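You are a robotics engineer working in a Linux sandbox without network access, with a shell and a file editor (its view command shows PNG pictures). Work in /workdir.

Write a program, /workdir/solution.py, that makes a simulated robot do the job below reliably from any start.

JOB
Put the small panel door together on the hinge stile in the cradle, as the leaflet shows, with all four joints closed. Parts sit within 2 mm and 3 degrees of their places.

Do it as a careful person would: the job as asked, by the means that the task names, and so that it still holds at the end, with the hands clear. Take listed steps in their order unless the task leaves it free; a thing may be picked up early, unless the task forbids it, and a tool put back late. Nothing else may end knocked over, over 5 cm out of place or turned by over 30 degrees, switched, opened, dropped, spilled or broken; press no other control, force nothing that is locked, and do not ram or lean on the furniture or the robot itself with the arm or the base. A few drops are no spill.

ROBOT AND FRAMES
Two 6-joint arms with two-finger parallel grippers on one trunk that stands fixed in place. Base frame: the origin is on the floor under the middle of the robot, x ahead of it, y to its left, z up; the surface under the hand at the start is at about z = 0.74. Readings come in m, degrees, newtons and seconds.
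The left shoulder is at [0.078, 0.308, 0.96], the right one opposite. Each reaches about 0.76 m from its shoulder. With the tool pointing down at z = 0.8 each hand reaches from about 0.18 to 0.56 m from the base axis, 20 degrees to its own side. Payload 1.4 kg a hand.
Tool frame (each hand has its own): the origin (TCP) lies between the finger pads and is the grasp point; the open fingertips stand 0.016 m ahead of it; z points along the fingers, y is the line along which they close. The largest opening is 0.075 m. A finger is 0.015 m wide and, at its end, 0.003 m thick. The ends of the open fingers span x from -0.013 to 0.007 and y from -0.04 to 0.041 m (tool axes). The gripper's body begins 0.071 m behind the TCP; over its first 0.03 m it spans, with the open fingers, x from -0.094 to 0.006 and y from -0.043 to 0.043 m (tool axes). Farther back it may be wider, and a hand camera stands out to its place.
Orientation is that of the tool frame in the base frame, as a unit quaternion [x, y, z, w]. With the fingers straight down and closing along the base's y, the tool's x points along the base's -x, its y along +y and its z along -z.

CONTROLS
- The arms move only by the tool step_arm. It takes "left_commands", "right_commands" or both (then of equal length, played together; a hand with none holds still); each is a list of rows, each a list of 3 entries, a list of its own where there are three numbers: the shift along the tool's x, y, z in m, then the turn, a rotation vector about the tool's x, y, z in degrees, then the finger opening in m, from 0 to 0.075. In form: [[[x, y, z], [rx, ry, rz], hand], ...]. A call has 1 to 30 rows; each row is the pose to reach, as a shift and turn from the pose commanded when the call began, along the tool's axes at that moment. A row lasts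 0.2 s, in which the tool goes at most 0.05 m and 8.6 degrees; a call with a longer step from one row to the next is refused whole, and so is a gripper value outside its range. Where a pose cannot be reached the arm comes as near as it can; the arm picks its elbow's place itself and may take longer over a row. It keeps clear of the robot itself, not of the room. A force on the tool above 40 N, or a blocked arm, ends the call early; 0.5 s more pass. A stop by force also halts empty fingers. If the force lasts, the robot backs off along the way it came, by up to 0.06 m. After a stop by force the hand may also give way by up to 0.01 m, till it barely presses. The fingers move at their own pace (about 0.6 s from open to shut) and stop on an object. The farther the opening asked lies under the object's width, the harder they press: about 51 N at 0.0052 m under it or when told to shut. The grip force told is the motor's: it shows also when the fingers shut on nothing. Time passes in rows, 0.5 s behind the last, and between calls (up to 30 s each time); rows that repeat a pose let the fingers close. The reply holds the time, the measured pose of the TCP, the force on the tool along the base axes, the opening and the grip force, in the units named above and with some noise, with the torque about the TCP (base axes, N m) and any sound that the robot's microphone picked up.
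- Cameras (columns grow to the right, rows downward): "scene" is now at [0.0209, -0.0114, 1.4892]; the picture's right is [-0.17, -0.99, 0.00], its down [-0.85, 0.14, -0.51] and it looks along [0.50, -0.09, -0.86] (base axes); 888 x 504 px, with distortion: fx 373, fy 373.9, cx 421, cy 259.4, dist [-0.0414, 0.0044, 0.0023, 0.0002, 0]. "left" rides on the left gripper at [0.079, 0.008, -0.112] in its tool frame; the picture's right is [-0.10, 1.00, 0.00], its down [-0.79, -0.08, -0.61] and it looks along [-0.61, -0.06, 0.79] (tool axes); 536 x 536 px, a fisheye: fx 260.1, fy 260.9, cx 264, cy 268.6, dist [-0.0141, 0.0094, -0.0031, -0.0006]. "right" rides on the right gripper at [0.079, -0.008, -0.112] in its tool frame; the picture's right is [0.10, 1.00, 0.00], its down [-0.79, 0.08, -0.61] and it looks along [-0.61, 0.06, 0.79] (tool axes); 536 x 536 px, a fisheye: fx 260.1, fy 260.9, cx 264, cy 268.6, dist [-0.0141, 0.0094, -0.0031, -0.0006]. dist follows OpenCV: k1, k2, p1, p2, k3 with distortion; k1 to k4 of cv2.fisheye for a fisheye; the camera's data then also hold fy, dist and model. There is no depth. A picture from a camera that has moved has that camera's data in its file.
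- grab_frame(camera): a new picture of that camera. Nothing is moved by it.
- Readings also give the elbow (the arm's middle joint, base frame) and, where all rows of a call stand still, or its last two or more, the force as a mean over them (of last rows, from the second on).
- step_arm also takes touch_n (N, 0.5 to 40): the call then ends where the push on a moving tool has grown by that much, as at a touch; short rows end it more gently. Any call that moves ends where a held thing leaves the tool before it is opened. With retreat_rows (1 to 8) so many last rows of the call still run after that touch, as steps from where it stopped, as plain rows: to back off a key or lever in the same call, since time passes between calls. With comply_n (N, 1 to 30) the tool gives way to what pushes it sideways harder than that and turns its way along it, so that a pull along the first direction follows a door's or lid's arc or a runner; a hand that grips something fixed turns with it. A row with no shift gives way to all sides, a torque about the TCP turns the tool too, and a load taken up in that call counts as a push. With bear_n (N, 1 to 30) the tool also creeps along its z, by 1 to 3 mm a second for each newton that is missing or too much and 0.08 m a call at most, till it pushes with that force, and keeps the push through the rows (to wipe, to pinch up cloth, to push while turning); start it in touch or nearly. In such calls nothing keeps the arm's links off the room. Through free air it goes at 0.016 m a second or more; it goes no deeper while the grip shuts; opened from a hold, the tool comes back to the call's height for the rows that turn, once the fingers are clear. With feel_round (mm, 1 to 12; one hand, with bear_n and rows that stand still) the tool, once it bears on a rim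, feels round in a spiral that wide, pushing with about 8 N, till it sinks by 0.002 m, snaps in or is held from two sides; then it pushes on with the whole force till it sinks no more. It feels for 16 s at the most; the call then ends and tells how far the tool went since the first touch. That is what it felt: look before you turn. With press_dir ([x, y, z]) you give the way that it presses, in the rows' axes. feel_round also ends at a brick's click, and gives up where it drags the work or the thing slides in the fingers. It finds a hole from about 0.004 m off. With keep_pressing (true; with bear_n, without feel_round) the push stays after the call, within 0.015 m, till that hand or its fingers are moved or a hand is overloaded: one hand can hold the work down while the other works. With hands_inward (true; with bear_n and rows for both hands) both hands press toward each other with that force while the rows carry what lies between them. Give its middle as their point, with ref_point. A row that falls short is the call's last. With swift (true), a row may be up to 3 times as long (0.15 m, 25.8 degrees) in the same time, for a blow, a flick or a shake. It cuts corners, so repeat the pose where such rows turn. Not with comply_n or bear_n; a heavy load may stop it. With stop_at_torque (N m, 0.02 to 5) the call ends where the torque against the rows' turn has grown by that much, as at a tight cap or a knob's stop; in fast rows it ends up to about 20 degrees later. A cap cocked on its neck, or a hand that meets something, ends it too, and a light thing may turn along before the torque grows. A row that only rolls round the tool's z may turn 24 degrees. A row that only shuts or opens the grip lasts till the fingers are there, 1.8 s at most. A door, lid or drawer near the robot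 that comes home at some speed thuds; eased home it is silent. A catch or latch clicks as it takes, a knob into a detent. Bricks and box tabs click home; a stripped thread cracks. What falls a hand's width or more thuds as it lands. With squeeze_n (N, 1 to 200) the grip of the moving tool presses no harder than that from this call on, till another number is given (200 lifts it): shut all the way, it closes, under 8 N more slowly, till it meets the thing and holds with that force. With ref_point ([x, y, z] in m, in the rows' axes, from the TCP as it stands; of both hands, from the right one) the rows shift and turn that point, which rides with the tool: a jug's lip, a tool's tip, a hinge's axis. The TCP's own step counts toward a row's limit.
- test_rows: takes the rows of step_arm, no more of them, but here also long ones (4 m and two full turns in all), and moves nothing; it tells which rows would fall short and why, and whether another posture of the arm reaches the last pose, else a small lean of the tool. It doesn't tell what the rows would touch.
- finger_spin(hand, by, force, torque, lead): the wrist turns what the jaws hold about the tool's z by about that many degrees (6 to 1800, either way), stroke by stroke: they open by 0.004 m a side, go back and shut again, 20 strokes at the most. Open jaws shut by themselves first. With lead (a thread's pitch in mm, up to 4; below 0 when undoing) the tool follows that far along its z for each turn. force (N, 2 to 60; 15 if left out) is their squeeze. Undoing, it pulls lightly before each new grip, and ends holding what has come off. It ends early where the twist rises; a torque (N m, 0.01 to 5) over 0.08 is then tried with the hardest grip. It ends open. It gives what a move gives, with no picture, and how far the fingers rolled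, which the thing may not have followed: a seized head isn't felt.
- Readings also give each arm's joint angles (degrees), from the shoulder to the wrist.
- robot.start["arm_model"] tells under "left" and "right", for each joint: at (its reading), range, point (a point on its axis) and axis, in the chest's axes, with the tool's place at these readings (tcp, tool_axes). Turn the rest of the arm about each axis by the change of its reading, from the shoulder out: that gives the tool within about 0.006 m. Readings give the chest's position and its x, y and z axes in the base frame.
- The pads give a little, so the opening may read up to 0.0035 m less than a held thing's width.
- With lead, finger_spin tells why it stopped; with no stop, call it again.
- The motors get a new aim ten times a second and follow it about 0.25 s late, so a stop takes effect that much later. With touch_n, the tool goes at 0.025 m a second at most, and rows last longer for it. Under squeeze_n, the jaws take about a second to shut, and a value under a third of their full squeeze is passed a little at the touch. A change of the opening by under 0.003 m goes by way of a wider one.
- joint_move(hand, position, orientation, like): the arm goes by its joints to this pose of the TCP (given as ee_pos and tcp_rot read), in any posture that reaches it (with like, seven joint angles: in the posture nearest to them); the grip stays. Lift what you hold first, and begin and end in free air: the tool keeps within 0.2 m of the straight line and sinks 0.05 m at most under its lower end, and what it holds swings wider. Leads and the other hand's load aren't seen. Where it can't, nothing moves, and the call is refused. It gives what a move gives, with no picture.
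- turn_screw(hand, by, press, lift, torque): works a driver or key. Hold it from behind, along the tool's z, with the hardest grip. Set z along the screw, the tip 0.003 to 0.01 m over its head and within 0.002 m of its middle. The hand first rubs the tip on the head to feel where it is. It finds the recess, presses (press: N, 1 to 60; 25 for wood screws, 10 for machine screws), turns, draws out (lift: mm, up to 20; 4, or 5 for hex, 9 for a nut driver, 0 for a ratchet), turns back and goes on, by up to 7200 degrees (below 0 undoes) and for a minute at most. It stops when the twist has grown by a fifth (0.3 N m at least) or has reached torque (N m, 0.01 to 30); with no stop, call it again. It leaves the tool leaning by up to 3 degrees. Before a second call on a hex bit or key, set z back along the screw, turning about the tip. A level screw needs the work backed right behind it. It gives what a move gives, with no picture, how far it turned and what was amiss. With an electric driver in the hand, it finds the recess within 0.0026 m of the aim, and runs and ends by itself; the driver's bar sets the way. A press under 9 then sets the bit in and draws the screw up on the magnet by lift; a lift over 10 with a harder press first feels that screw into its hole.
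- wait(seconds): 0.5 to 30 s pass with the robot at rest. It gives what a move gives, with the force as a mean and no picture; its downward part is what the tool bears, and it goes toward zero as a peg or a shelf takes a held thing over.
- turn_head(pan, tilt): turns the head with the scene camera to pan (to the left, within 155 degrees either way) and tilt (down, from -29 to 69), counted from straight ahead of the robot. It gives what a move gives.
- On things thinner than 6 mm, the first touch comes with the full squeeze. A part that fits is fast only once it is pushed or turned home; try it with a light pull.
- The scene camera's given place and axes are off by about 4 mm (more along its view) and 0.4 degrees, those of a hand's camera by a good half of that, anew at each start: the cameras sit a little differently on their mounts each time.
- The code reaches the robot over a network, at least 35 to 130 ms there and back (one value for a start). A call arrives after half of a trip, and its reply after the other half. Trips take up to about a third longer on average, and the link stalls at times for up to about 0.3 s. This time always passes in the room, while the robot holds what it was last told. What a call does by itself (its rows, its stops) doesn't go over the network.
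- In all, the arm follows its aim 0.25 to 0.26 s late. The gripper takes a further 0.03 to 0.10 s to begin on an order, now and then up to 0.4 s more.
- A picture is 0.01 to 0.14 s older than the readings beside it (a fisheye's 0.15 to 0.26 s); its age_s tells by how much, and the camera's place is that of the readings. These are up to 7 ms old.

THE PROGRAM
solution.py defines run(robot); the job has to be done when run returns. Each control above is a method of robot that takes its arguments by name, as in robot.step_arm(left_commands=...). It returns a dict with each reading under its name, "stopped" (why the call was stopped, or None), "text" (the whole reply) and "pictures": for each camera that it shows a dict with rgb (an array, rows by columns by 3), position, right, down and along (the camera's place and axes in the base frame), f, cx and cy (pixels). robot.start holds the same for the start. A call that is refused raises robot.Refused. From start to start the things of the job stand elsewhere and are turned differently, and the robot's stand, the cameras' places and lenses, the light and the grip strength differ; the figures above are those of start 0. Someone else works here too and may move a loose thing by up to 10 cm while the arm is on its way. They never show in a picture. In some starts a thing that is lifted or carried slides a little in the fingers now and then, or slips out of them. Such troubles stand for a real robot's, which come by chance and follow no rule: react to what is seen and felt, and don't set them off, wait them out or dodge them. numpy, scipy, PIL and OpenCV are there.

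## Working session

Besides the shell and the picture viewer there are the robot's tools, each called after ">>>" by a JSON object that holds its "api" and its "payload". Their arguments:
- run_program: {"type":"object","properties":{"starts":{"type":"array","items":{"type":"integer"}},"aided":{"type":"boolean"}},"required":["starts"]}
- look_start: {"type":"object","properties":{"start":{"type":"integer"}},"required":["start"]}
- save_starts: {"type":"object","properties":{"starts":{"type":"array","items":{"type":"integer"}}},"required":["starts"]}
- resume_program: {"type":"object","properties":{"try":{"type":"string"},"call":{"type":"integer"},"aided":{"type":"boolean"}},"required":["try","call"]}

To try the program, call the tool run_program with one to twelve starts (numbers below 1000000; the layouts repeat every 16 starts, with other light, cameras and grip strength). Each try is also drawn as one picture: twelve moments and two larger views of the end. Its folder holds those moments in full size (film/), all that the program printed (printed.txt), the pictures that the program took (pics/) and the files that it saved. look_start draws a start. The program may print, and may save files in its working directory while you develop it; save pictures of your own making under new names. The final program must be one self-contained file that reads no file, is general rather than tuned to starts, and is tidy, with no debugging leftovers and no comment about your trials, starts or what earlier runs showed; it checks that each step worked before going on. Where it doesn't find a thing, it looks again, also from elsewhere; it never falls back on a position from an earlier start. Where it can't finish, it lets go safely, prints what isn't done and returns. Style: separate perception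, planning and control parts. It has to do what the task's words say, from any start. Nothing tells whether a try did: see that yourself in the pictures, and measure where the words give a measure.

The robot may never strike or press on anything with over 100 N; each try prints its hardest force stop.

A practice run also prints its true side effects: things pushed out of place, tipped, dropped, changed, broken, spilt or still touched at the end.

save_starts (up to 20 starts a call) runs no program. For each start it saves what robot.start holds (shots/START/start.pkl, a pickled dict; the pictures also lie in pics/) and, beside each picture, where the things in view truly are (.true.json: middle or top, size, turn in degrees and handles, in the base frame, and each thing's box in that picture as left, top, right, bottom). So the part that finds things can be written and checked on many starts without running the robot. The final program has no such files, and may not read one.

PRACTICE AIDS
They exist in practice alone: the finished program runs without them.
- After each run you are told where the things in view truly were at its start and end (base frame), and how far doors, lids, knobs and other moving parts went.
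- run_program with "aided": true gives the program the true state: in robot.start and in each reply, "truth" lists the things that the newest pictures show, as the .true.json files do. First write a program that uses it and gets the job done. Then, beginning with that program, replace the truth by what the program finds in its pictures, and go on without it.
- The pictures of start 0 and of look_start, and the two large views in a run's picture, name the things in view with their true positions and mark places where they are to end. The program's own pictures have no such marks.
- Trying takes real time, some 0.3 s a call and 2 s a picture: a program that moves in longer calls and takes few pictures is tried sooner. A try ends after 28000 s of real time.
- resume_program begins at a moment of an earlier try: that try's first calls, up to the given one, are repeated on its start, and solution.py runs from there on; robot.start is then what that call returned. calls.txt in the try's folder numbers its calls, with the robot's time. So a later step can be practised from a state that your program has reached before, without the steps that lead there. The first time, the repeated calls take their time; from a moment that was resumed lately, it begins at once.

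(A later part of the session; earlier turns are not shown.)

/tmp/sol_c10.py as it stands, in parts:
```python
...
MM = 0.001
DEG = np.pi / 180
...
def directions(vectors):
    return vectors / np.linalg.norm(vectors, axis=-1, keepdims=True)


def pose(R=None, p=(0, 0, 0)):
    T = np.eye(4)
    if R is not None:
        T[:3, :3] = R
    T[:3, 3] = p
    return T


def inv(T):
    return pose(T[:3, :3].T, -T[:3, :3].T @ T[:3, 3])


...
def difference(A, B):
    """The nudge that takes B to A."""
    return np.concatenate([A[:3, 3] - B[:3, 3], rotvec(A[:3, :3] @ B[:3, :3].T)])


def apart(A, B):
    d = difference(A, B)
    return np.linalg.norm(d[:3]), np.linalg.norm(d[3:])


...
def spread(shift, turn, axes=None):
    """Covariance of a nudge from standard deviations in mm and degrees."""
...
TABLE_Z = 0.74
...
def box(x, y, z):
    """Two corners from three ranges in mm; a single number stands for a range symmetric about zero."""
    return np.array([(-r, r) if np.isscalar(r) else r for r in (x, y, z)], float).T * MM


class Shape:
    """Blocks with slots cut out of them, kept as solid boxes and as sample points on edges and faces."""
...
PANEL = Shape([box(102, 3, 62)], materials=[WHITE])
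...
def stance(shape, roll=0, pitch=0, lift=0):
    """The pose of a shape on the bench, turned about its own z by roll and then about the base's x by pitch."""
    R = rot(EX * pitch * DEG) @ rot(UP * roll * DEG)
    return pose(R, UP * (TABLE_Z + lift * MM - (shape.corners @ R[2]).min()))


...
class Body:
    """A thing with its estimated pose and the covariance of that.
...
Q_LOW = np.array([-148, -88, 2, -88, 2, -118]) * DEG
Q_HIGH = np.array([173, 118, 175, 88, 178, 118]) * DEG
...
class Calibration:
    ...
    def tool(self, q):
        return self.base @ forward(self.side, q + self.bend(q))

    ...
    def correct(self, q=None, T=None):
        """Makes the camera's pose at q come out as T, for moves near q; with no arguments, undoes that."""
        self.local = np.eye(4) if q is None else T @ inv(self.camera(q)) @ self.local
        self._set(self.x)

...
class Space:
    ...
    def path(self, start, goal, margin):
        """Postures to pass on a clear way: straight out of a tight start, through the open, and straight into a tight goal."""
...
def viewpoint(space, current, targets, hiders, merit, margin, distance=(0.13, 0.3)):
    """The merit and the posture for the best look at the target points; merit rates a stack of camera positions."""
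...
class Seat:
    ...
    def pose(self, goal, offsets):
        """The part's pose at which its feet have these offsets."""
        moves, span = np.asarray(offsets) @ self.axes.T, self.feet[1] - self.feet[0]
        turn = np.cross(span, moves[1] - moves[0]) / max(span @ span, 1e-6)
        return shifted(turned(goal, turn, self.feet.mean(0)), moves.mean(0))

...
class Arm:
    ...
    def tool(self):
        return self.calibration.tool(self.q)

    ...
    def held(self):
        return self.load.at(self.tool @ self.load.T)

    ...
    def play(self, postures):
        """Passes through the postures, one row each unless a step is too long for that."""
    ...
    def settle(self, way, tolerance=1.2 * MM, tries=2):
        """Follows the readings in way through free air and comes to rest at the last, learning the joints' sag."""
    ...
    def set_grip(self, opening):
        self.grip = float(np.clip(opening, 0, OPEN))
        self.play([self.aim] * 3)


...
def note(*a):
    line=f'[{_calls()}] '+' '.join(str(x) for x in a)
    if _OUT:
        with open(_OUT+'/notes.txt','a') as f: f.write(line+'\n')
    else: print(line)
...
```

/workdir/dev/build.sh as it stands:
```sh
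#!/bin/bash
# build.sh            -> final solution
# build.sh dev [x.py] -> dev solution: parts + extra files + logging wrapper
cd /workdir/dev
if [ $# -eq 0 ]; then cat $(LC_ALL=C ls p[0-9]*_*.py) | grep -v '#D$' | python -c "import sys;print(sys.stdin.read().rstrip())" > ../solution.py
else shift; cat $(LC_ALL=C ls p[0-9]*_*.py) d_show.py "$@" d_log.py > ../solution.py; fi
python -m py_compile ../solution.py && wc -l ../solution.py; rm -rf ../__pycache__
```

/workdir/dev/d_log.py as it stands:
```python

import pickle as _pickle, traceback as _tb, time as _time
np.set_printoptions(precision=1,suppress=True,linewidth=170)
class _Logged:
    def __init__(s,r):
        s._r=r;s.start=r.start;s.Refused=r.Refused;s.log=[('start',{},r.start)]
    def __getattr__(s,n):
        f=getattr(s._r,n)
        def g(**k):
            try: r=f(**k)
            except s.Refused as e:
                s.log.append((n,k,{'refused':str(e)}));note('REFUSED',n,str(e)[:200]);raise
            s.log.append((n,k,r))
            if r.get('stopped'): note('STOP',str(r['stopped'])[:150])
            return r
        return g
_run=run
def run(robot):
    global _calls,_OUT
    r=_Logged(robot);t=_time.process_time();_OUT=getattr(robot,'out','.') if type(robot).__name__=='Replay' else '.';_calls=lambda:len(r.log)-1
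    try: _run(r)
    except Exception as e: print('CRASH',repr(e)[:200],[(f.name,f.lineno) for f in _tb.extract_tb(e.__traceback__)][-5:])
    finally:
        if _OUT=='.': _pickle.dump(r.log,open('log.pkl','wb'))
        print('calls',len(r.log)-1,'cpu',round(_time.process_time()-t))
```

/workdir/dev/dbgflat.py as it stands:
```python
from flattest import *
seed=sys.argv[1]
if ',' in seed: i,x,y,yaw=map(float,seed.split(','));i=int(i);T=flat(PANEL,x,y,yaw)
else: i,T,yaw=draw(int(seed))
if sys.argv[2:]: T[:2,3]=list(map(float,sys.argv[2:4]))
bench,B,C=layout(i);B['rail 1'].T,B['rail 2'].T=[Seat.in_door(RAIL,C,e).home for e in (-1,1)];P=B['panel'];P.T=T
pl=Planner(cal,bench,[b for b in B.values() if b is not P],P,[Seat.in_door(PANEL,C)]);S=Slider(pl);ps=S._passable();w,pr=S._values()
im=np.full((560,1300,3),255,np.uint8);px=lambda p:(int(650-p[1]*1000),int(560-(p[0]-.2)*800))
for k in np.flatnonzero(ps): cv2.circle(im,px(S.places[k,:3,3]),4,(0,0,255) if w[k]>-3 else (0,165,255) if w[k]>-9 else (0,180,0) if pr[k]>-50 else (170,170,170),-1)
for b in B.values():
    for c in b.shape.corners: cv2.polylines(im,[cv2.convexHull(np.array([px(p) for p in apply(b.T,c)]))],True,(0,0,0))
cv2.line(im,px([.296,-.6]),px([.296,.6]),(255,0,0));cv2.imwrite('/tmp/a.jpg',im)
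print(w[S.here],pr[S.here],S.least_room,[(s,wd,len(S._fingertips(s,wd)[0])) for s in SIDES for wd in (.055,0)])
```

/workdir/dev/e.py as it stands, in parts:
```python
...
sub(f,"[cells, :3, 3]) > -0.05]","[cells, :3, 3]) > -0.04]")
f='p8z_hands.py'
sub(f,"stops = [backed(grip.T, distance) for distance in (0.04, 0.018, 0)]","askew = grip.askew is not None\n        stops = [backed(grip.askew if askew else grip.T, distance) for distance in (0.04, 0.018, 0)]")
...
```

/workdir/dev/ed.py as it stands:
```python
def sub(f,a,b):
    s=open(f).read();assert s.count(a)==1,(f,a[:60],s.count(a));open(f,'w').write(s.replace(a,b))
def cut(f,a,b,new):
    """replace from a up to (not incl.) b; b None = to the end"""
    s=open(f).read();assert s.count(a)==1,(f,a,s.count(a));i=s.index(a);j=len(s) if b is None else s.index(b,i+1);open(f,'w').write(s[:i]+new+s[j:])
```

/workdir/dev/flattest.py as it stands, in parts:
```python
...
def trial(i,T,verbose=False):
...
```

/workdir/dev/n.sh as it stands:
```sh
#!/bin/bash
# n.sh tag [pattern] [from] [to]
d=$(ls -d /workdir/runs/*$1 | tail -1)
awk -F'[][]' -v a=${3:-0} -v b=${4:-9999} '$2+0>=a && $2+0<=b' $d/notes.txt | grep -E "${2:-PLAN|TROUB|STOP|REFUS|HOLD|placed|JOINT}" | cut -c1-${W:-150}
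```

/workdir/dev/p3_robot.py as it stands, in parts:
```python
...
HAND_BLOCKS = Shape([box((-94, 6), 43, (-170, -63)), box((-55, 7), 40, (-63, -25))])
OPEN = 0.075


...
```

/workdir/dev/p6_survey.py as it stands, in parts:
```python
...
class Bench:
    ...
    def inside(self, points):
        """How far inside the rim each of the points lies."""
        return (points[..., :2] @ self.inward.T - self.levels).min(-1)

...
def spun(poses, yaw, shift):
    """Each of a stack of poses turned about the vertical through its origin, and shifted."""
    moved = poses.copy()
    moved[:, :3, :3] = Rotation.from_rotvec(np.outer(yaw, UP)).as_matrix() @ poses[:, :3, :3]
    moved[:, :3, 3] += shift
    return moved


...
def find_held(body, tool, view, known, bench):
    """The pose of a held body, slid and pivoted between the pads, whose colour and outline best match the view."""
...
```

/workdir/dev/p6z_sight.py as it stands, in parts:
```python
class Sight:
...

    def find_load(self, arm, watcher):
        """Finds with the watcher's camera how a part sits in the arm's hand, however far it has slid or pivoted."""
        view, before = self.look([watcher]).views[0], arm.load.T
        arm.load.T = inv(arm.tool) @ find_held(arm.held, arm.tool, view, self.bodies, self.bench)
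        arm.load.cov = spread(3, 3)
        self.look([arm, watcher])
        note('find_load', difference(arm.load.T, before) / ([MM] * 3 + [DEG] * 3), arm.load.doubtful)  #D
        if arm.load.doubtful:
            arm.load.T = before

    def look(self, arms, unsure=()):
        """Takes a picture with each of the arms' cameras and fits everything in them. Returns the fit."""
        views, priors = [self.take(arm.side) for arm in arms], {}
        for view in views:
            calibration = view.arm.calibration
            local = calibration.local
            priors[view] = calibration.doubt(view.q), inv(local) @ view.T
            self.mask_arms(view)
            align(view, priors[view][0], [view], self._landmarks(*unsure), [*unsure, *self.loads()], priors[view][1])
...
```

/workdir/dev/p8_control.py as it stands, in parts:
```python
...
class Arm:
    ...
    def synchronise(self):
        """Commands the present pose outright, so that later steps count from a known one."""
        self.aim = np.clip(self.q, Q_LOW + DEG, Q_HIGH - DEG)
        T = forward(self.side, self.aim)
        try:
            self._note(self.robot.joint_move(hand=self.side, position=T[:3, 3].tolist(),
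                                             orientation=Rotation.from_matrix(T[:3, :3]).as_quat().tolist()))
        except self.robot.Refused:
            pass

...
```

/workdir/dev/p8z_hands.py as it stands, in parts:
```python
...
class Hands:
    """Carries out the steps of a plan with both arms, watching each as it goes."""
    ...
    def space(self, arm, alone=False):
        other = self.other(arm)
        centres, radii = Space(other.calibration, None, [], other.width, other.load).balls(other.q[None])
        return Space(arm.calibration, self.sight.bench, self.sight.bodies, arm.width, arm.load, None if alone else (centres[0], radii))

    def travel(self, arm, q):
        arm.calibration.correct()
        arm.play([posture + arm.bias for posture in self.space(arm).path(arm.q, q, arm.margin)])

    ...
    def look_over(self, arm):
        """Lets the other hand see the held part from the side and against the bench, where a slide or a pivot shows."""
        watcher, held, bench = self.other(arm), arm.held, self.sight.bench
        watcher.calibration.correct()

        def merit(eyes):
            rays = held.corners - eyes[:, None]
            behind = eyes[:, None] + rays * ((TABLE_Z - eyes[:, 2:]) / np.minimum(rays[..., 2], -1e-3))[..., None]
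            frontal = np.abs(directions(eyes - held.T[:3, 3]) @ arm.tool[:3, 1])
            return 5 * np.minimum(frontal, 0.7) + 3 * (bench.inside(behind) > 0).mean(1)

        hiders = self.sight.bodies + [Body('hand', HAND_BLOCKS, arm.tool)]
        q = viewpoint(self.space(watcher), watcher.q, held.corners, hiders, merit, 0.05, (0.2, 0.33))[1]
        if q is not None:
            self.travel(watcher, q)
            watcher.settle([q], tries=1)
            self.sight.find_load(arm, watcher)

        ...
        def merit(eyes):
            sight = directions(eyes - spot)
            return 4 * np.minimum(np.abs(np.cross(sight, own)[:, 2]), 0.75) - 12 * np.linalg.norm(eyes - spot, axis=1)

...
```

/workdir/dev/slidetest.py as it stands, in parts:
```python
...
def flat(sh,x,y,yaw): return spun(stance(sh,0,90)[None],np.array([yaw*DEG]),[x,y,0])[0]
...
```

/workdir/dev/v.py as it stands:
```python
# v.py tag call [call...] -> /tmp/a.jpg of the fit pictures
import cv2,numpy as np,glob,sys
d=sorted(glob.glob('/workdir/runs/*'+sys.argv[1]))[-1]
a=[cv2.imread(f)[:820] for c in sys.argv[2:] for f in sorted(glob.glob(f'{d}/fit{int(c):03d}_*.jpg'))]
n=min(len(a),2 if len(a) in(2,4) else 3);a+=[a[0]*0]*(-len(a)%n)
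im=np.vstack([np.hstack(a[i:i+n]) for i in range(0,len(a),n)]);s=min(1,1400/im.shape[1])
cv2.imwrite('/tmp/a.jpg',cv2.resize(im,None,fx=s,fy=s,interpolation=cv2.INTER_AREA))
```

View /tmp/a.jpg

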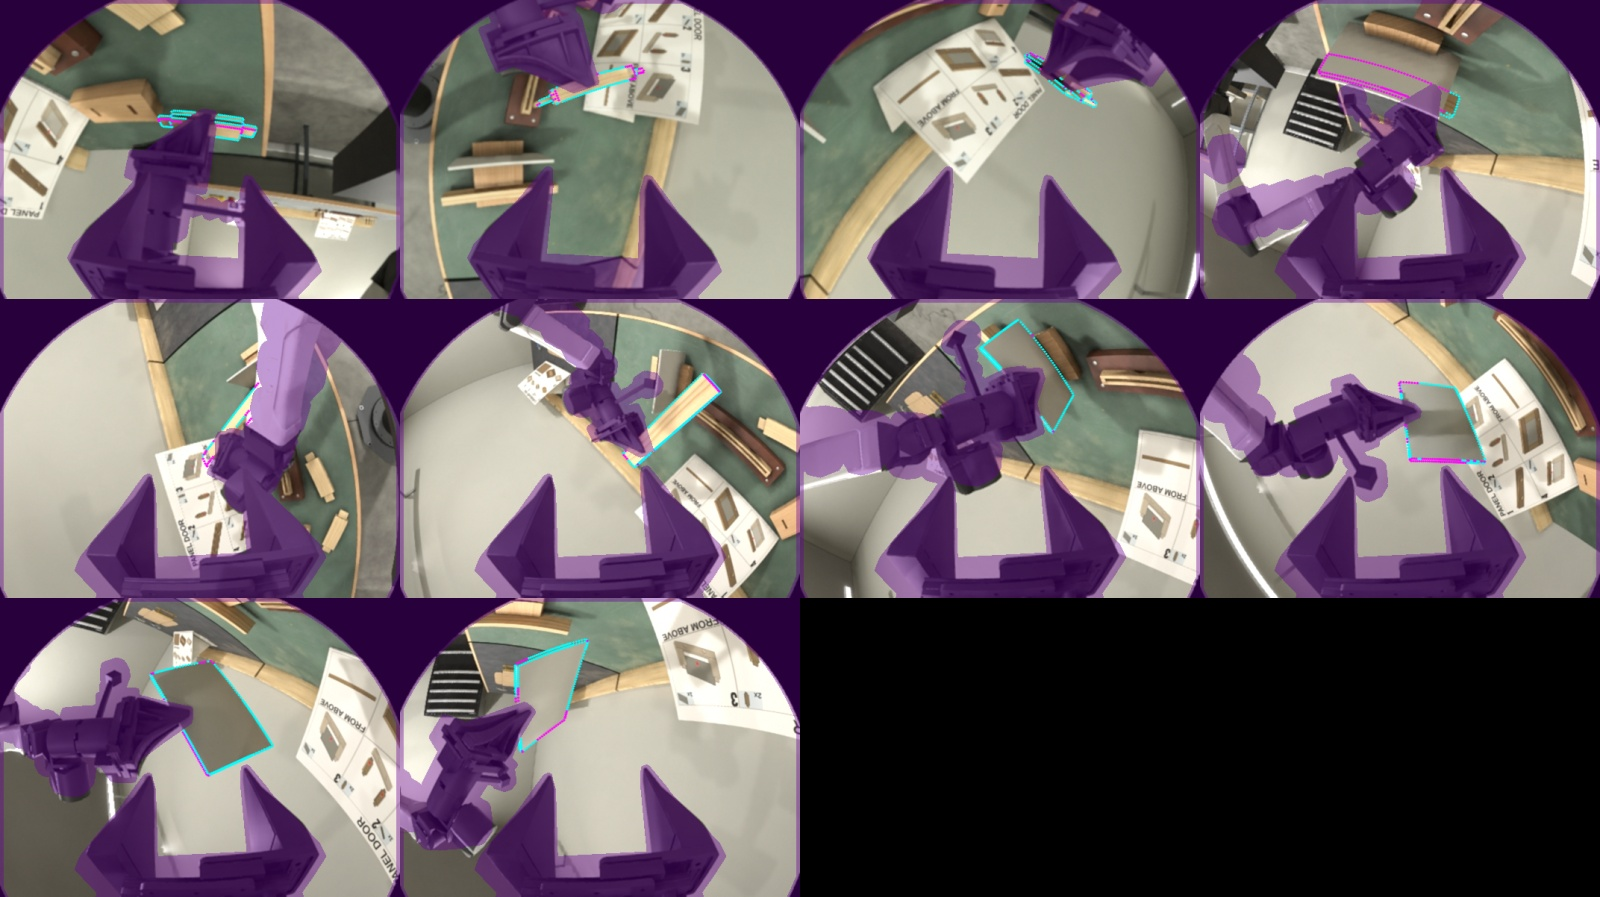

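```bash
cd /workdir/dev; python - <<'E'
from ed import *
cut('p6z_sight.py',"    def find_load(self","    def look(self",'''    def find_load(self, arm, watcher):
        """Finds with the watcher's camera how a part sits in the arm's hand, however far it has slid or pivoted."""
        load = arm.load
        load.cov = spread(3, 3)
        fit = self.look([arm, watcher])
        before, support = (load.T, load.doubtful), fit.support(fit.bodies[-1])[0]
        found = inv(arm.tool) @ find_held(arm.held, arm.tool, fit.views[1], self.bodies, self.bench)
        if np.dot(apart(found, load.T), [1, 0.1]) > 3 * MM:
            load.T, load.cov = found, spread(3, 3)
            fit = self.look([arm, watcher])
            note('find_load', difference(load.T, before[0]) / ([MM] * 3 + [DEG] * 3), load.doubtful, support, fit.support(fit.bodies[-1]))  #D
            if load.doubtful or fit.support(fit.bodies[-1])[0] < 1.15 * support:
                load.T, load.doubtful = before

''')
cut('p8z_hands.py',"        def merit(eyes):\n            rays = held.corners","        if q is not None:\n            self.travel(watcher, q)\n            watcher.settle([q], tries=1)\n            self.sight.find_load",'''        def merit(eyes):
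            rays = held.corners - eyes[:, None]
            behind = eyes[:, None] + rays * ((TABLE_Z - eyes[:, 2:]) / np.minimum(rays[..., 2], -1e-3))[..., None]
            frontal = np.abs(directions(eyes - held.T[:3, 3]) @ arm.tool[:3, 1])
            return 5 * np.minimum(frontal, 0.7) + 2 * (bench.inside(behind) > 0).mean(1)

        links = [Body('link', LINK, pose(None, centre)) for centre in arm.links()[0][2:]]
        hiders = self.sight.bodies + links + [Body('hand', HAND_BLOCKS, arm.tool)]
        q = viewpoint(self.space(watcher), watcher.q, held.corners, hiders, merit, 0.05, (0.2, 0.33))[1]
''')
sub('p3_robot.py',"OPEN = 0.075\n","LINK = Shape([box(42, 42, 42)])\nOPEN = 0.075\n")
E
grep -n "def look_over" -A24 p8z_hands.py | tail -12; cat slidetest.py | head -20
```

```text
109-        q = viewpoint(self.space(watcher), watcher.q, held.corners, hiders, merit, 0.05, (0.2, 0.33))[1]
110-        if q is not None:
111-            self.travel(watcher, q)
112-            watcher.settle([q], tries=1)
113-            self.sight.find_load(arm, watcher)
114-
115-    def check_load(self, arm, eyes=None):
116-        """Measures how a part sits in the hand, searching more widely if it is not seen where it was."""
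117-        for doubt in (spread(3, 3), spread(8, 8)):
118-            arm.load.cov = doubt
119-            self.sight.look(eyes or [arm])
120-            if not arm.load.doubtful:
from plantest import *
def sim(i,n,T=None,seated=(),steps=6):
    bench,B,C=layout(i);F=[Seat.in_door(RAIL,C,e) for e in (-1,1)]
    for m,e in seated: B[m].T=F[e].home
    F=[f for e,f in enumerate(F) if e not in [x[1] for x in seated]] if n[0]=='r' else [Seat.in_door(B[n].shape,C)]
    if n=='stile': B['panel'].T=Seat.in_door(PANEL,C).home
    if T is not None: B[n].T=T
    print('==',i,n,B[n].T[:2,3])
    for k in range(steps):
        t=time.time();p=Planner(cal,bench,[b for b in B.values() if b is not B[n]],B[n],F).plan();print('   ',say(p,B[n],C),round(time.time()-t),'s',flush=True)
        if not p.steps: break
        s=p.steps[-1]
        if s[0]=='drag': B[n].T=blend(B[n].T,s[2][-1]@inv(s[2][0])@B[n].T,.92)
        elif len(s[2].goals)==1: B[n].T=s[3]
        else: break
def flat(sh,x,y,yaw): return spun(stance(sh,0,90)[None],np.array([yaw*DEG]),[x,y,0])[0]
if __name__=='__main__':
    for i in (0,4,7):
        B=layout(i)[1];sim(i,max(('rail 1','rail 2'),key=lambda n:B[n].T[0,3]))
    sim(1,'rail 2',flat(RAIL,.626,.032,-5),[('rail 1',1)])
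```

```bash
cd /workdir/dev; cat > e14.py <<'E'
_travel=Hands.travel;_dropped=[]
def _drop_once(self,arm,q):
    if arm.load and arm.load.shape is PANEL and not _dropped:
        _dropped.append(1);arm.calibration.correct()
        way=np.array([arm.q]+self.space(arm).path(arm.q,q,arm.margin));s=np.cumsum([0]+list(np.abs(np.diff(way,axis=0)).max(1)))
        share=np.random.default_rng(int(JOB.robot.start['left_ee_pos'][0]*1e4)).uniform(.1,.8);k=np.searchsorted(s,share*s[-1])
        arm.play([*way[1:k],way[k-1]+(way[k]-way[k-1])*(share*s[-1]-s[k-1])/(s[k]-s[k-1])])
        note('DROP at',arm.held.T[:3,3]*1e3,share);arm.set_grip(.02);arm.set_grip(.02);arm.set_grip(0)
    _travel(self,arm,q)
Hands.travel=_drop_once
E
./build.sh dev e14.py
```

```text
2688 ../solution.py
```

>>> {"api": "run_program", "payload": {"starts": [161,163,166,170,172,174], "aided": true}}

```text
start 161: the program ran to its end; ended at 822 s after 290 calls; force stops 0; side effects: none; picture: runs/030_start161/film.png
truly, at the start (base frame, m): door rail middle [0.545, 0.22, 0.782], turned -16.0 degrees; door rail middle [0.438, 0.007, 0.749], turned -20.0 degrees; plywood panel middle [0.544, -0.199, 0.81], turned -6.0 degrees; plain stile middle [0.535, -0.278, 0.78], turned -6.0 degrees; hinge stile middle [0.55, 0.039, 0.774], turned -90.0 degrees; panel rest middle [0.54, -0.238, 0.755], turned -6.0 degrees
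truly, at the end (base frame, m): door rail middle [0.55, 0.157, 0.852], turned -89.0 degrees; door rail middle [0.55, -0.078, 0.852], turned 90.0 degrees; plywood panel middle [0.657, -0.105, 0.762], turned 95.0 degrees; plain stile middle [0.534, -0.28, 0.78], turned -5.0 degrees; rail rest middle [0.54, 0.33, 0.755], turned -90.0 degrees
Setback: the panel has slipped out of the right hand.
Setback: found no way to bring the panel to its place.
Setback: found no way to bring the panel to its place.
Setback: found no way to bring the panel to its place.
Setback: found no way to bring the panel to its place.
Setback: found no way to bring the panel to its place.
Setback: found no way to bring the panel to its place.
Setback: found no way to bring the panel to its place.
The door is not finished; not in place: panel, stile.
calls 290 cpu 182

start 163: the program ran to its end; ended at 1067 s after 409 calls; force stops 0; side effects: none; picture: runs/030_start163/film.png
truly, at the start (base frame, m): door rail middle [0.444, 0.265, 0.749], turned 42.0 degrees; door rail middle [0.618, 0.142, 0.817], turned 143.0 degrees; plywood panel middle [0.482, -0.287, 0.81], turned 7.0 degrees; plain stile middle [0.493, -0.366, 0.78], turned 7.0 degrees; hinge stile middle [0.55, -0.01, 0.774], turned -90.0 degrees; panel rest middle [0.488, -0.326, 0.755], turned 7.0 degrees; rail rest middle [0.577, 0.269, 0.755], turned -91.0 degrees
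truly, at the end (base frame, m): door rail middle [0.55, -0.128, 0.852], turned 90.0 degrees; door rail middle [0.55, 0.107, 0.852], turned -90.0 degrees; plywood panel middle [0.55, -0.011, 0.851], turned 90.0 degrees; plain stile middle [0.55, -0.011, 0.929], turned 90.0 degrees; panel rest middle [0.487, -0.326, 0.755], turned 7.0 degrees
Setback: the panel has slipped out of the right hand.
The door is together and its joints are closed.
calls 409 cpu 204

start 166: the program ran to its end; ended at 1725 s after 636 calls; force stops 0; side effects: none; picture: runs/030_start166/film.png
truly, at the start (base frame, m): door rail middle [0.528, 0.238, 0.749], turned -75.0 degrees; door rail middle [0.507, 0.254, 0.77], turned 9.0 degrees; plywood panel middle [0.492, -0.222, 0.81], turned 5.0 degrees; plain stile middle [0.498, -0.302, 0.78], turned 5.0 degrees; panel rest middle [0.495, -0.262, 0.755], turned 5.0 degrees; hinge stile middle [0.55, 0.039, 0.774], turned -90.0 degrees; rail rest middle [0.55, 0.38, 0.755], turned -81.0 degrees
truly, at the end (base frame, m): door rail middle [0.55, 0.157, 0.852], turned -90.0 degrees; door rail middle [0.55, -0.078, 0.852], turned 90.0 degrees; plywood panel middle [0.55, 0.039, 0.851], turned 90.0 degrees; plain stile middle [0.55, 0.039, 0.929], turned 90.0 degrees; panel rest middle [0.495, -0.262, 0.755], turned 5.0 degrees; rail rest middle [0.55, 0.38, 0.755], turned -82.0 degrees
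truly, parts that move: cardboard tray left inner wall turns from 90 (shut) to 0 (open) degrees: 0 at the start, 0 to 0 on the way, 0 at the end; cardboard tray left front ear turns from 90 (shut) to 0 (open) degrees: 0 at the start, 0 to 0 on the way, 0 at the end
Setback: the panel has slipped out of the right hand.
solution.py:2640: RuntimeWarning: invalid value encountered in arccos
  else: o+=s[0]+' '+s[1][0]+f' by {difference(s[2][-1]@inv(s[2][0])@part.T,part.T)[[0,1,5]]/[MM,MM,DEG]} tilt {np.degrees(np.arccos(-s[2][0][2,2])):.0f} w{s[3]}'
Setback: the right hand did not get hold of the panel.
Setback: the right hand did not get hold of the panel.
Setback: the right arm is held back.
The door is together and its joints are closed.
calls 636 cpu 343

start 170: the program ran to its end; ended at 1308 s after 485 calls; force stops 0; side effects: none; picture: runs/030_start170/film.png
truly, at the start (base frame, m): door rail middle [0.604, 0.14, 0.762], turned 67.0 degrees; door rail middle [0.373, -0.05, 0.749], turned -128.0 degrees; plywood panel middle [0.522, -0.281, 0.81], turned -22.0 degrees; plain stile middle [0.492, -0.355, 0.78], turned -22.0 degrees; hinge stile middle [0.5, -0.01, 0.774], turned -90.0 degrees; panel rest middle [0.507, -0.318, 0.755], turned -22.0 degrees; rail rest middle [0.534, 0.3, 0.755], turned -87.0 degrees
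truly, at the end (base frame, m): door rail middle [0.5, 0.107, 0.852], turned -90.0 degrees; door rail middle [0.5, -0.128, 0.852], turned 90.0 degrees; plywood panel middle [0.5, -0.01, 0.851], turned 90.0 degrees; plain stile middle [0.5, -0.011, 0.929], turned 90.0 degrees; panel rest middle [0.507, -0.318, 0.755], turned -22.0 degrees
Setback: the rail 2 is not where it was.
Setback: the panel has slipped out of the right hand.
Setback: the panel is not where it was.
The door is together and its joints are closed.
calls 485 cpu 268

start 172: the program ran to its end; ended at 1049 s after 405 calls; force stops 0; side effects: none; picture: runs/030_start172/film.png
truly, at the start (base frame, m): door rail middle [0.46, 0.025, 0.749], turned 152.0 degrees; door rail middle [0.67, -0.09, 0.774], turned 99.0 degrees; plywood panel middle [0.51, -0.36, 0.81], turned 28.0 degrees; plain stile middle [0.548, -0.43, 0.78], turned 28.0 degrees; hinge stile middle [0.6, -0.06, 0.774], turned -90.0 degrees; panel rest middle [0.529, -0.395, 0.755], turned 28.0 degrees; rail rest middle [0.59, 0.23, 0.755], turned -90.0 degrees
truly, at the end (base frame, m): door rail middle [0.6, -0.178, 0.852], turned 90.0 degrees; door rail middle [0.6, 0.057, 0.852], turned -90.0 degrees; plywood panel middle [0.6, -0.061, 0.851], turned 90.0 degrees; plain stile middle [0.6, -0.061, 0.929], turned 90.0 degrees; panel rest middle [0.528, -0.394, 0.755], turned 28.0 degrees
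Setback: the rail 2 is not where it was.
The door is together and its joints are closed.
calls 405 cpu 198

start 174: the program ran to its end; ended at 649 s after 251 calls; force stops 0; side effects: none; picture: runs/030_start174/film.png
truly, at the start (base frame, m): door rail middle [0.4, 0.299, 0.762], turned 29.0 degrees; door rail middle [0.384, 0.207, 0.749], turned 8.0 degrees; plywood panel middle [0.434, -0.19, 0.81], turned 12.0 degrees; plain stile middle [0.45, -0.268, 0.78], turned 12.0 degrees; hinge stile middle [0.5, 0.09, 0.774], turned -90.0 degrees; panel rest middle [0.442, -0.229, 0.755], turned 12.0 degrees; rail rest middle [0.49, 0.38, 0.755], turned -90.0 degrees
truly, at the end (base frame, m): door rail middle [0.5, 0.207, 0.852], turned -90.0 degrees; door rail middle [0.5, -0.028, 0.852], turned 90.0 degrees; plywood panel middle [0.644, -0.192, 0.771], turned 47.0 degrees; plain stile middle [0.46, -0.267, 0.792], turned 12.0 degrees; rail rest middle [0.49, 0.38, 0.755], turned -90.0 degrees; panel rest middle [0.442, -0.229, 0.755], turned 12.0 degrees
Setback: the panel has slipped out of the right hand.
Setback: the panel was lost from sight.
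Setback: the panel was lost from sight.
Setback: the panel is not where it was.
Setback: the right arm is held back.
Setback: the right arm is held back.
Setback: the right arm is held back.
Setback: the right arm is held back.
The door is not finished; not in place: panel, stile.
calls 251 cpu 119
```

```bash
cd /workdir/dev; for s in 161 163 166 170 172 174; do echo "== $s"; n=$(grep -m1 DROP ../runs/030_start$s/notes.txt | sed 's/^\[\([0-9]*\)\].*/\1/'); W=150 ./n.sh 030_start$s 'DROP|PLAN|TROUB|HOLD|discover panel \(|find_load' ${n:-150} | head -28; done; grep -n "cardboard" ../runs/030_start166/*.txt | head -3
```

```text
== 161
[198] DROP at [ 674.6 -123.1  981.6] 0.6067046246550724
[201] TROUBLE the panel has slipped out of the right hand
[207] discover panel ([0.49, 0.46, 43.0, 0.95], array([ 664. , -102.1,  762.5]), array([-0.2,  9.6,  2.9]))
[213] discover panel ([0.47, 0.48, 222.0, 0.96], array([ 663.5, -103.2,  762.8]), array([0. , 9.5, 3.2]))
[213] TROUBLE found no way to bring the panel to its place
[225] discover panel ([0.69, 0.5, 266.0, 1.19], array([ 663.1, -102.6,  762.1]), array([-0. ,  9.5, -3.2]))
[225] TROUBLE found no way to bring the panel to its place
[237] discover panel ([0.62, 0.53, 260.0, 1.15], array([ 663.2, -102.9,  762.7]), array([ 0. ,  9.5, -3.2]))
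[237] TROUBLE found no way to bring the panel to its place
[249] discover panel ([0.52, 0.52, 303.0, 1.04], array([ 663.2, -102.5,  762.4]), array([0. , 9.5, 3.2]))
[249] TROUBLE found no way to bring the panel to its place
[261] discover panel ([0.63, 0.48, 223.0, 1.11], array([ 663.4, -102.9,  762.8]), array([ 0. ,  9.5, -3. ]))
[261] TROUBLE found no way to bring the panel to its place
[273] discover panel ([0.49, 0.5, 284.0, 0.98], array([ 663.3, -103. ,  763. ]), array([-0. ,  9.5,  3.2]))
[273] TROUBLE found no way to bring the panel to its place
[285] discover panel ([0.51, 0.51, 252.0, 1.02], array([ 663.3, -102.1,  762.4]), array([-0. ,  9.5,  3.2]))
[285] TROUBLE found no way to bring the panel to its place
== 163
[218] DROP at [ 511.3 -185.4 1029.6] 0.6216054940758909
[221] TROUBLE the panel has slipped out of the right hand
[227] discover panel ([1.29, 0.78, 106.0, 2.07], array([ 487.5, -187. ,  769.2]), array([-2.4,  9.7,  0.7]))
[234] discover panel ([1.03, 0.74, 367.0, 1.77], array([ 485.7, -186. ,  771.3]), array([-2.4,  9.7,  0.8]))
[234] PLAN panel -3.2 take r w6/48 at[23  0 57] tilt101; HAND [0.5 0.  1. ] to w6 at[-55   0  56]; fit l x0.0 z[10  0 -3] short 25
[339] PLAN stile -0.7 take r w19/47 at[-29   0  18] tilt60; fit r x0.0 z[-9  0 -5] short 0
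== 166
[219] DROP at [ 588.9 -109.2 1012.9] 0.634569784911509
[222] TROUBLE the panel has slipped out of the right hand
[228] discover panel ([0.75, 0.77, 53.0, 1.59], array([669.9, -88.7, 743. ]), array([-0., 10., -0.]))
[228] PLAN panel -5.6 drag r by [  0. -60.   0.] tilt 39 w0.055
[241] PLAN panel -5.4 drag r by [  0. -75.  -0.] tilt 39 w0.055
[254] PLAN panel -5.1 drag r by [  0. -45.  -0.] tilt 39 w0.055
[267] PLAN panel -5.0 drag r by [-15. -15.   0.] tilt 39 w0.055
[280] PLAN panel -5.1 drag r by [-30. -60.  -0.] tilt 32 w0.055
[293] PLAN panel -5.2 drag r by [ 15. -15.   0.] tilt 32 w0.055
[306] PLAN panel -5.0 drag r by [ -0. -15.  -0.] tilt 32 w0.055
[319] PLAN panel -5.2 drag r by [-15. -15.  -0.] tilt 32 w0.055
[332] PLAN panel -4.9 drag r by [  0. -75.   0.] tilt 43 w0.055
[345] PLAN panel -4.7 drag r by [   0. -150.    0.] tilt 39 w0.055
[359] PLAN panel -4.2 drag r by [-195.   -0.    0.] tilt 32 w0.055
[373] PLAN panel -3.2 drag r by [-90. -30.   0.] tilt nan w0.055
[385] PLAN panel -3.2 take r w6/58 at[-19   0 -61] tilt90; HAND [0.4 0.  1. ] to w6 at[ 55   0 -47]; fit l x-0.0 z[10  0 -3] short 40
[397] TROUBLE the right hand did not get hold of the panel
[409] discover panel ([0.88, 0.71, 363.0, 1.67], array([ 415. , -510.9,  744.4]), array([-0.1, 10. , -0.1]))
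[409] PLAN panel -3.2 drag r by [-45. -30.  -0.] tilt 32 w0.055
[421] PLAN panel -2.8 take r w6/68 at[ 39   0 -57] tilt90; fit r x-0.0 z[-9  0 -4] short 12
[436] TROUBLE the right hand did not get hold of the panel
[448] discover panel ([0.44, 0.55, 426.0, 1.08], array([ 388.5, -576.2,  744.8]), array([-0. , 10. , -0.1]))
[448] PLAN panel -2.7 take r w6/49 at[-85   0 -50] tilt89; fit r x-0.0 z[-8  0 -6] short 55
[471] TROUBLE the right arm is held back
[481] find_load [ 3.3 -1.2 -3.1 -0.6  0.2  0.4] False 0.5181598745072075 (np.float64(0.4635731277209999), np.int64(232))
[483] HOLDING panel True
[559] PLAN stile -0.5 take r w19/47 at[-29   0  18] tilt60; fit r x-0.0 z[-9  0 -5] short 0
== 170
[265] DROP at [ 584.7 -304.5 1000.2] 0.3055239459336669
[268] TROUBLE the panel has slipped out of the right hand
[274] discover panel ([0.57, 0.57, 20.0, 1.14], array([ 595.2, -219.1,  743. ]), array([ 0., 10., -0.]))
[280] discover panel ([0.5, 0.28, 206.0, 0.61], array([ 610.1, -215.9,  771.1]), array([1.1, 9.7, 2.1]))
[280] PLAN panel -2.5 take r w6/48 at[85  0 13] tilt92; HAND [ 0.4 -0.1  1. ] to w6 at[-38   0 -58]; fit l x0.0 z[ 9  0 -5] short 0
[291] TROUBLE the panel is not where it was
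[303] discover panel ([0.76, 0.74, 214.0, 1.41], array([ 600.6, -207.6,  764.6]), array([-1.8,  9.8, -0.3]))
[303] PLAN panel -2.7 take r w6/39 at[-85   0  14] tilt83; HAND [0.4 0.  0.9] to w6 at[38  0 58]; fit l x0.0 z[ 9  0 -5] short 0
[398] PLAN stile -0.4 take r w19/47 at[-95   0  11] tilt60; fit r x0.0 z[-9  0 -5] short 0
== 172
[226] DROP at [ 531.1  -66.8 1118.2] 0.7662944173348194
[238] find_load [ 0.6  0.1  0.5  0.   0.  -0. ] False 0.426590915237986 (np.float64(0.421007126625722), np.int64(175))
[309] PLAN stile -1.7 take r w19/47 at[-69   0  15] tilt22; HAND [ 0.5 -0.   1. ] to w19 at[96  0 16]; fit l x0.0 z[10  0 -1] short 0
== 174
[170] DROP at [ 508.6 -162.4  978.3] 0.4701231505779253
[173] TROUBLE the panel has slipped out of the right hand
[179] discover panel ([0.87, 0.33, 66.0, 1.28], array([ 678.9, -218.9,  743. ]), array([ 0., 10.,  0.]))
[185] TROUBLE the panel was lost from sight
[191] discover panel ([0.87, 0.32, 66.0, 1.03], array([ 679.4, -218. ,  743. ]), array([ 0., 10.,  0.]))
[197] TROUBLE the panel was lost from sight
[203] discover panel ([0.88, 0.32, 64.0, 0.77], array([ 680.9, -208.9,  743. ]), array([ 0. , 10. ,  0.1]))
[209] discover panel ([0.61, 0.18, 291.0, 0.87], array([ 637.4, -198.8,  742.7]), array([-0.1, 10. ,  0.2]))
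[209] PLAN panel -5.0 drag r by [  0. -45.  -0.] tilt 20 w0.055
[214] TROUBLE the panel is not where it was
[222] TROUBLE the right arm is held back
[228] discover panel ([0.97, 0.71, 58.0, 1.34], array([ 652. , -188.3,  762.2]), array([2.5, 9.7, 0.1]))
[230] TROUBLE the right arm is held back
[236] discover panel ([0.97, 0.71, 58.0, 1.09], array([ 652. , -188.2,  762.2]), array([2.5, 9.7, 0.1]))
[238] TROUBLE the right arm is held back
[244] discover panel ([0.97, 0.71, 58.0, 0.84], array([ 651.9, -188.2,  762.3]), array([2.5, 9.7, 0.1]))
[246] TROUBLE the right arm is held back
```

```bash
cd /workdir/dev; W=190 ./n.sh 030_start174 '.' 176 246 | grep -v "^\[[0-9]*\] look\|confirms" | head -50; python v.py 030_start174 182 185 209 214
```

```text
[179] stock panel rest:1.00 stile:0.92 rail rest:1.00 rail 1:1.00 rail 2:1.00
[179] discover panel ([0.87, 0.33, 66.0, 1.28], array([ 678.9, -218.9,  743. ]), array([ 0., 10.,  0.]))
[185] discover panel None
[185] TROUBLE the panel was lost from sight
[191] stock panel rest:1.00 stile:0.92 rail rest:1.00 rail 1:1.00 rail 2:1.00
[191] discover panel ([0.87, 0.32, 66.0, 1.03], array([ 679.4, -218. ,  743. ]), array([ 0., 10.,  0.]))
[197] discover panel None
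[197] TROUBLE the panel was lost from sight
[203] stock panel rest:1.00 stile:0.95 rail rest:1.00 rail 1:1.00 rail 2:1.00
[203] discover panel ([0.88, 0.32, 64.0, 0.77], array([ 680.9, -208.9,  743. ]), array([ 0. , 10. ,  0.1]))
[209] discover panel ([0.61, 0.18, 291.0, 0.87], array([ 637.4, -198.8,  742.7]), array([-0.1, 10. ,  0.2]))
[209] PLAN panel -5.0 drag r by [  0. -45.  -0.] tilt 20 w0.055
[212]   settle [-0.1 10.5  5.7  7.3 -2.7  2.6] 16.3mm 2.41 bias [ 0.2 -1.8 -0.3 -1.  -0.  -0.9]
[213]   settle [-1.4  9.6  5.7  8.2 -2.1  1.2] 15.7mm 2.39 bias [ 0.1  6.6  4.2  4.9 -1.4  0.4]
[214] TROUBLE the panel is not where it was
[220] stock panel rest:1.00 stile:0.76 rail rest:1.00 rail 1:1.00 rail 2:1.00 panel:0.89
[222]   settle [  0.6 -15.5 -12.1 -10.    2.6  -1.4] 26.1mm 3.75 bias [-0.6 14.3  8.7 11.4 -2.5  1. ]
[222] TROUBLE the right arm is held back
[228] stock panel rest:1.00 stile:0.76 rail rest:1.00 rail 1:1.00 rail 2:1.00
[228] discover panel ([0.97, 0.71, 58.0, 1.34], array([ 652. , -188.3,  762.2]), array([2.5, 9.7, 0.1]))
[230]   settle [  1.1 -15.   -9.  -11.7   2.1  -1.9] 24.7mm 3.66 bias [-0.6 14.3  8.7 11.4 -2.5  1. ]
[230] TROUBLE the right arm is held back
[236] stock panel rest:1.00 stile:0.76 rail rest:1.00 rail 1:1.00 rail 2:1.00
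[236] discover panel ([0.97, 0.71, 58.0, 1.09], array([ 652. , -188.2,  762.2]), array([2.5, 9.7, 0.1]))
[238]   settle [  1.1 -15.4  -9.7 -12.3   2.9  -0.4] 25.2mm 3.77 bias [-0.6 14.3  8.7 11.4 -2.5  1. ]
[238] TROUBLE the right arm is held back
[244] stock panel rest:1.00 stile:0.76 rail rest:1.00 rail 1:1.00 rail 2:1.00
[244] discover panel ([0.97, 0.71, 58.0, 0.84], array([ 651.9, -188.2,  762.3]), array([2.5, 9.7, 0.1]))
[246]   settle [  0.3 -12.3 -10.5 -12.2   1.   -1. ] 20.0mm 3.55 bias [-0.6 14.3  8.7 11.4 -2.5  1. ]
[246] TROUBLE the right arm is held back
```

View /workdir/runs/030_start174/film.png

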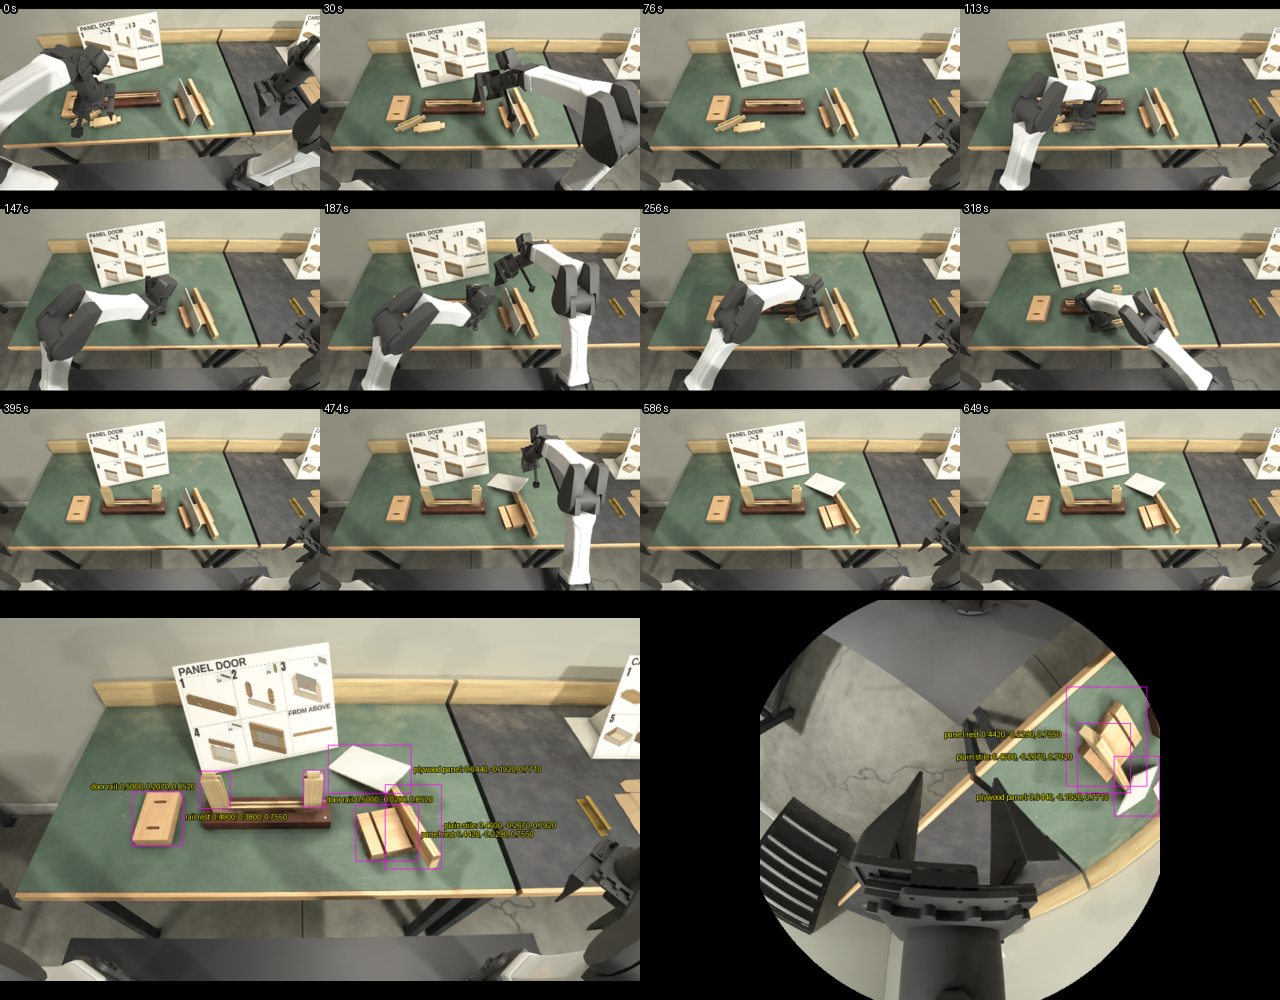

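```bash
cd /workdir/dev; python - <<'E'
from ed import *
sub('p8_control.py',"""        self.aim = np.clip(self.q, Q_LOW + DEG, Q_HIGH - DEG)
""","""        self.aim, self.bias = np.clip(self.q, Q_LOW + DEG, Q_HIGH - DEG), np.zeros(6)
""")
sub('dbgflat.py',"if ',' in seed: i,x,y,yaw=map(float,seed.split(','));i=int(i);T=flat(PANEL,x,y,yaw)","if ',' in seed: i,x,y,yaw,pitch=[*map(float,seed.split(',')),90][:5];i=int(i);T=spun(stance(PANEL,0,pitch)[None],np.array([yaw*DEG]),[x,y,0])[0];print(T)")
E
cat surveytest.py; python dbgflat.py 1,.663,-.103,95,72
```

```text
from dv import *
import dv
dv.note=lambda *a:None
NAMES={'door rail':'rail','plywood panel':'panel','plain stile':'stile','rail rest':'rail rest','panel rest':'panel rest','hinge stile':'cradle'}
def one(tag):
    L=getlog(tag);i=next(i for i,(n,k,r) in enumerate(L) if n=='grab_frame' and k['camera']=='scene')
    last=[r for n,k,r in L[:i] if 'left_ee_pos' in r][-1]
    class R: start=last;grab_frame=staticmethod(lambda camera:L[i][2])
    s=Sight(R,{side:Arm(R,side) for side in SIDES});s.take_stock([s.overview()])
    T=L[i][2].get('truth',[]);T=T if isinstance(T,list) else T['things'];out=[]
    for t in T:
        if t['name'] in NAMES:
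            d=[np.linalg.norm((b.T[:3,3]-t['centre'])[:2]) for b in s.bodies if b.name.startswith(NAMES[t['name']]) and ('rest' in b.name)==('rest' in t['name'])]
            if min(d,default=1)>.013: out.append(f"{t['name']} {min(d,default=1)*1e3:.0f}")
    print(tag,s.missing(),out,[b.name for b in s.bodies if b.doubtful and b.shape is RAIL],flush=True)
for d in sorted(glob.glob('/workdir/runs/'+sys.argv[1])): one(os.path.basename(d))
[[-0.09 -0.31  0.95  0.66]
 [ 1.   -0.03  0.08 -0.1 ]
 [ 0.    0.95  0.31  0.76]
 [ 0.    0.    0.    1.  ]]
-inf -3.795853669593334 -0.006457333728671074 [('left', 0.055, 0), ('left', 0, 5), ('right', 0.055, 19), ('right', 0, 24)]
```

View /tmp/a.jpg

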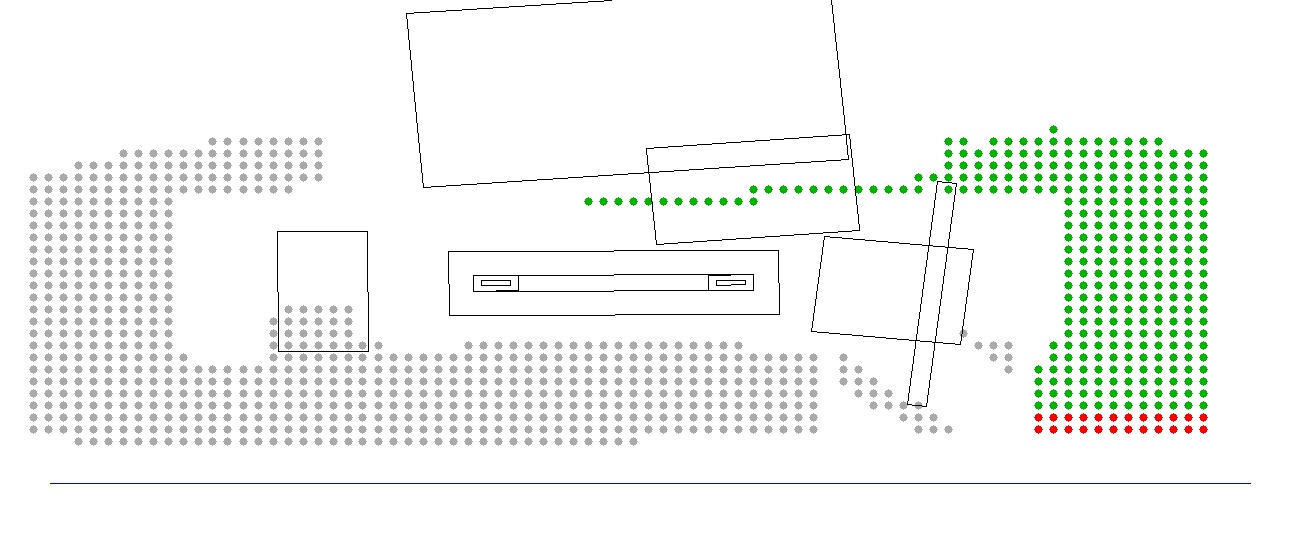

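```bash
cd /workdir/dev; cat > lean.py <<'E'
from flattest import *
for a in sys.argv[1:]:
    i,x,y,yaw,pitch=[*map(float,a.split(',')),90][:5];print(a,trial(int(i),spun(stance(PANEL,0,pitch)[None],np.array([yaw*DEG]),[x,y,0])[0],True))
E
python lean.py 1,.663,-.103,95,72 1,.66,-.103,95,72; python v.py 030_start161 210 213
```

```text
    -5.3 drag r by [  0. -75.   0.] tilt 39 w0.055 6
    -inf  9
1,.663,-.103,95,72 d FAIL end [ 0.66 -0.17] 9s
    -inf  4
1,.66,-.103,95,72 FAIL end [ 0.66 -0.1 ] 4s
```

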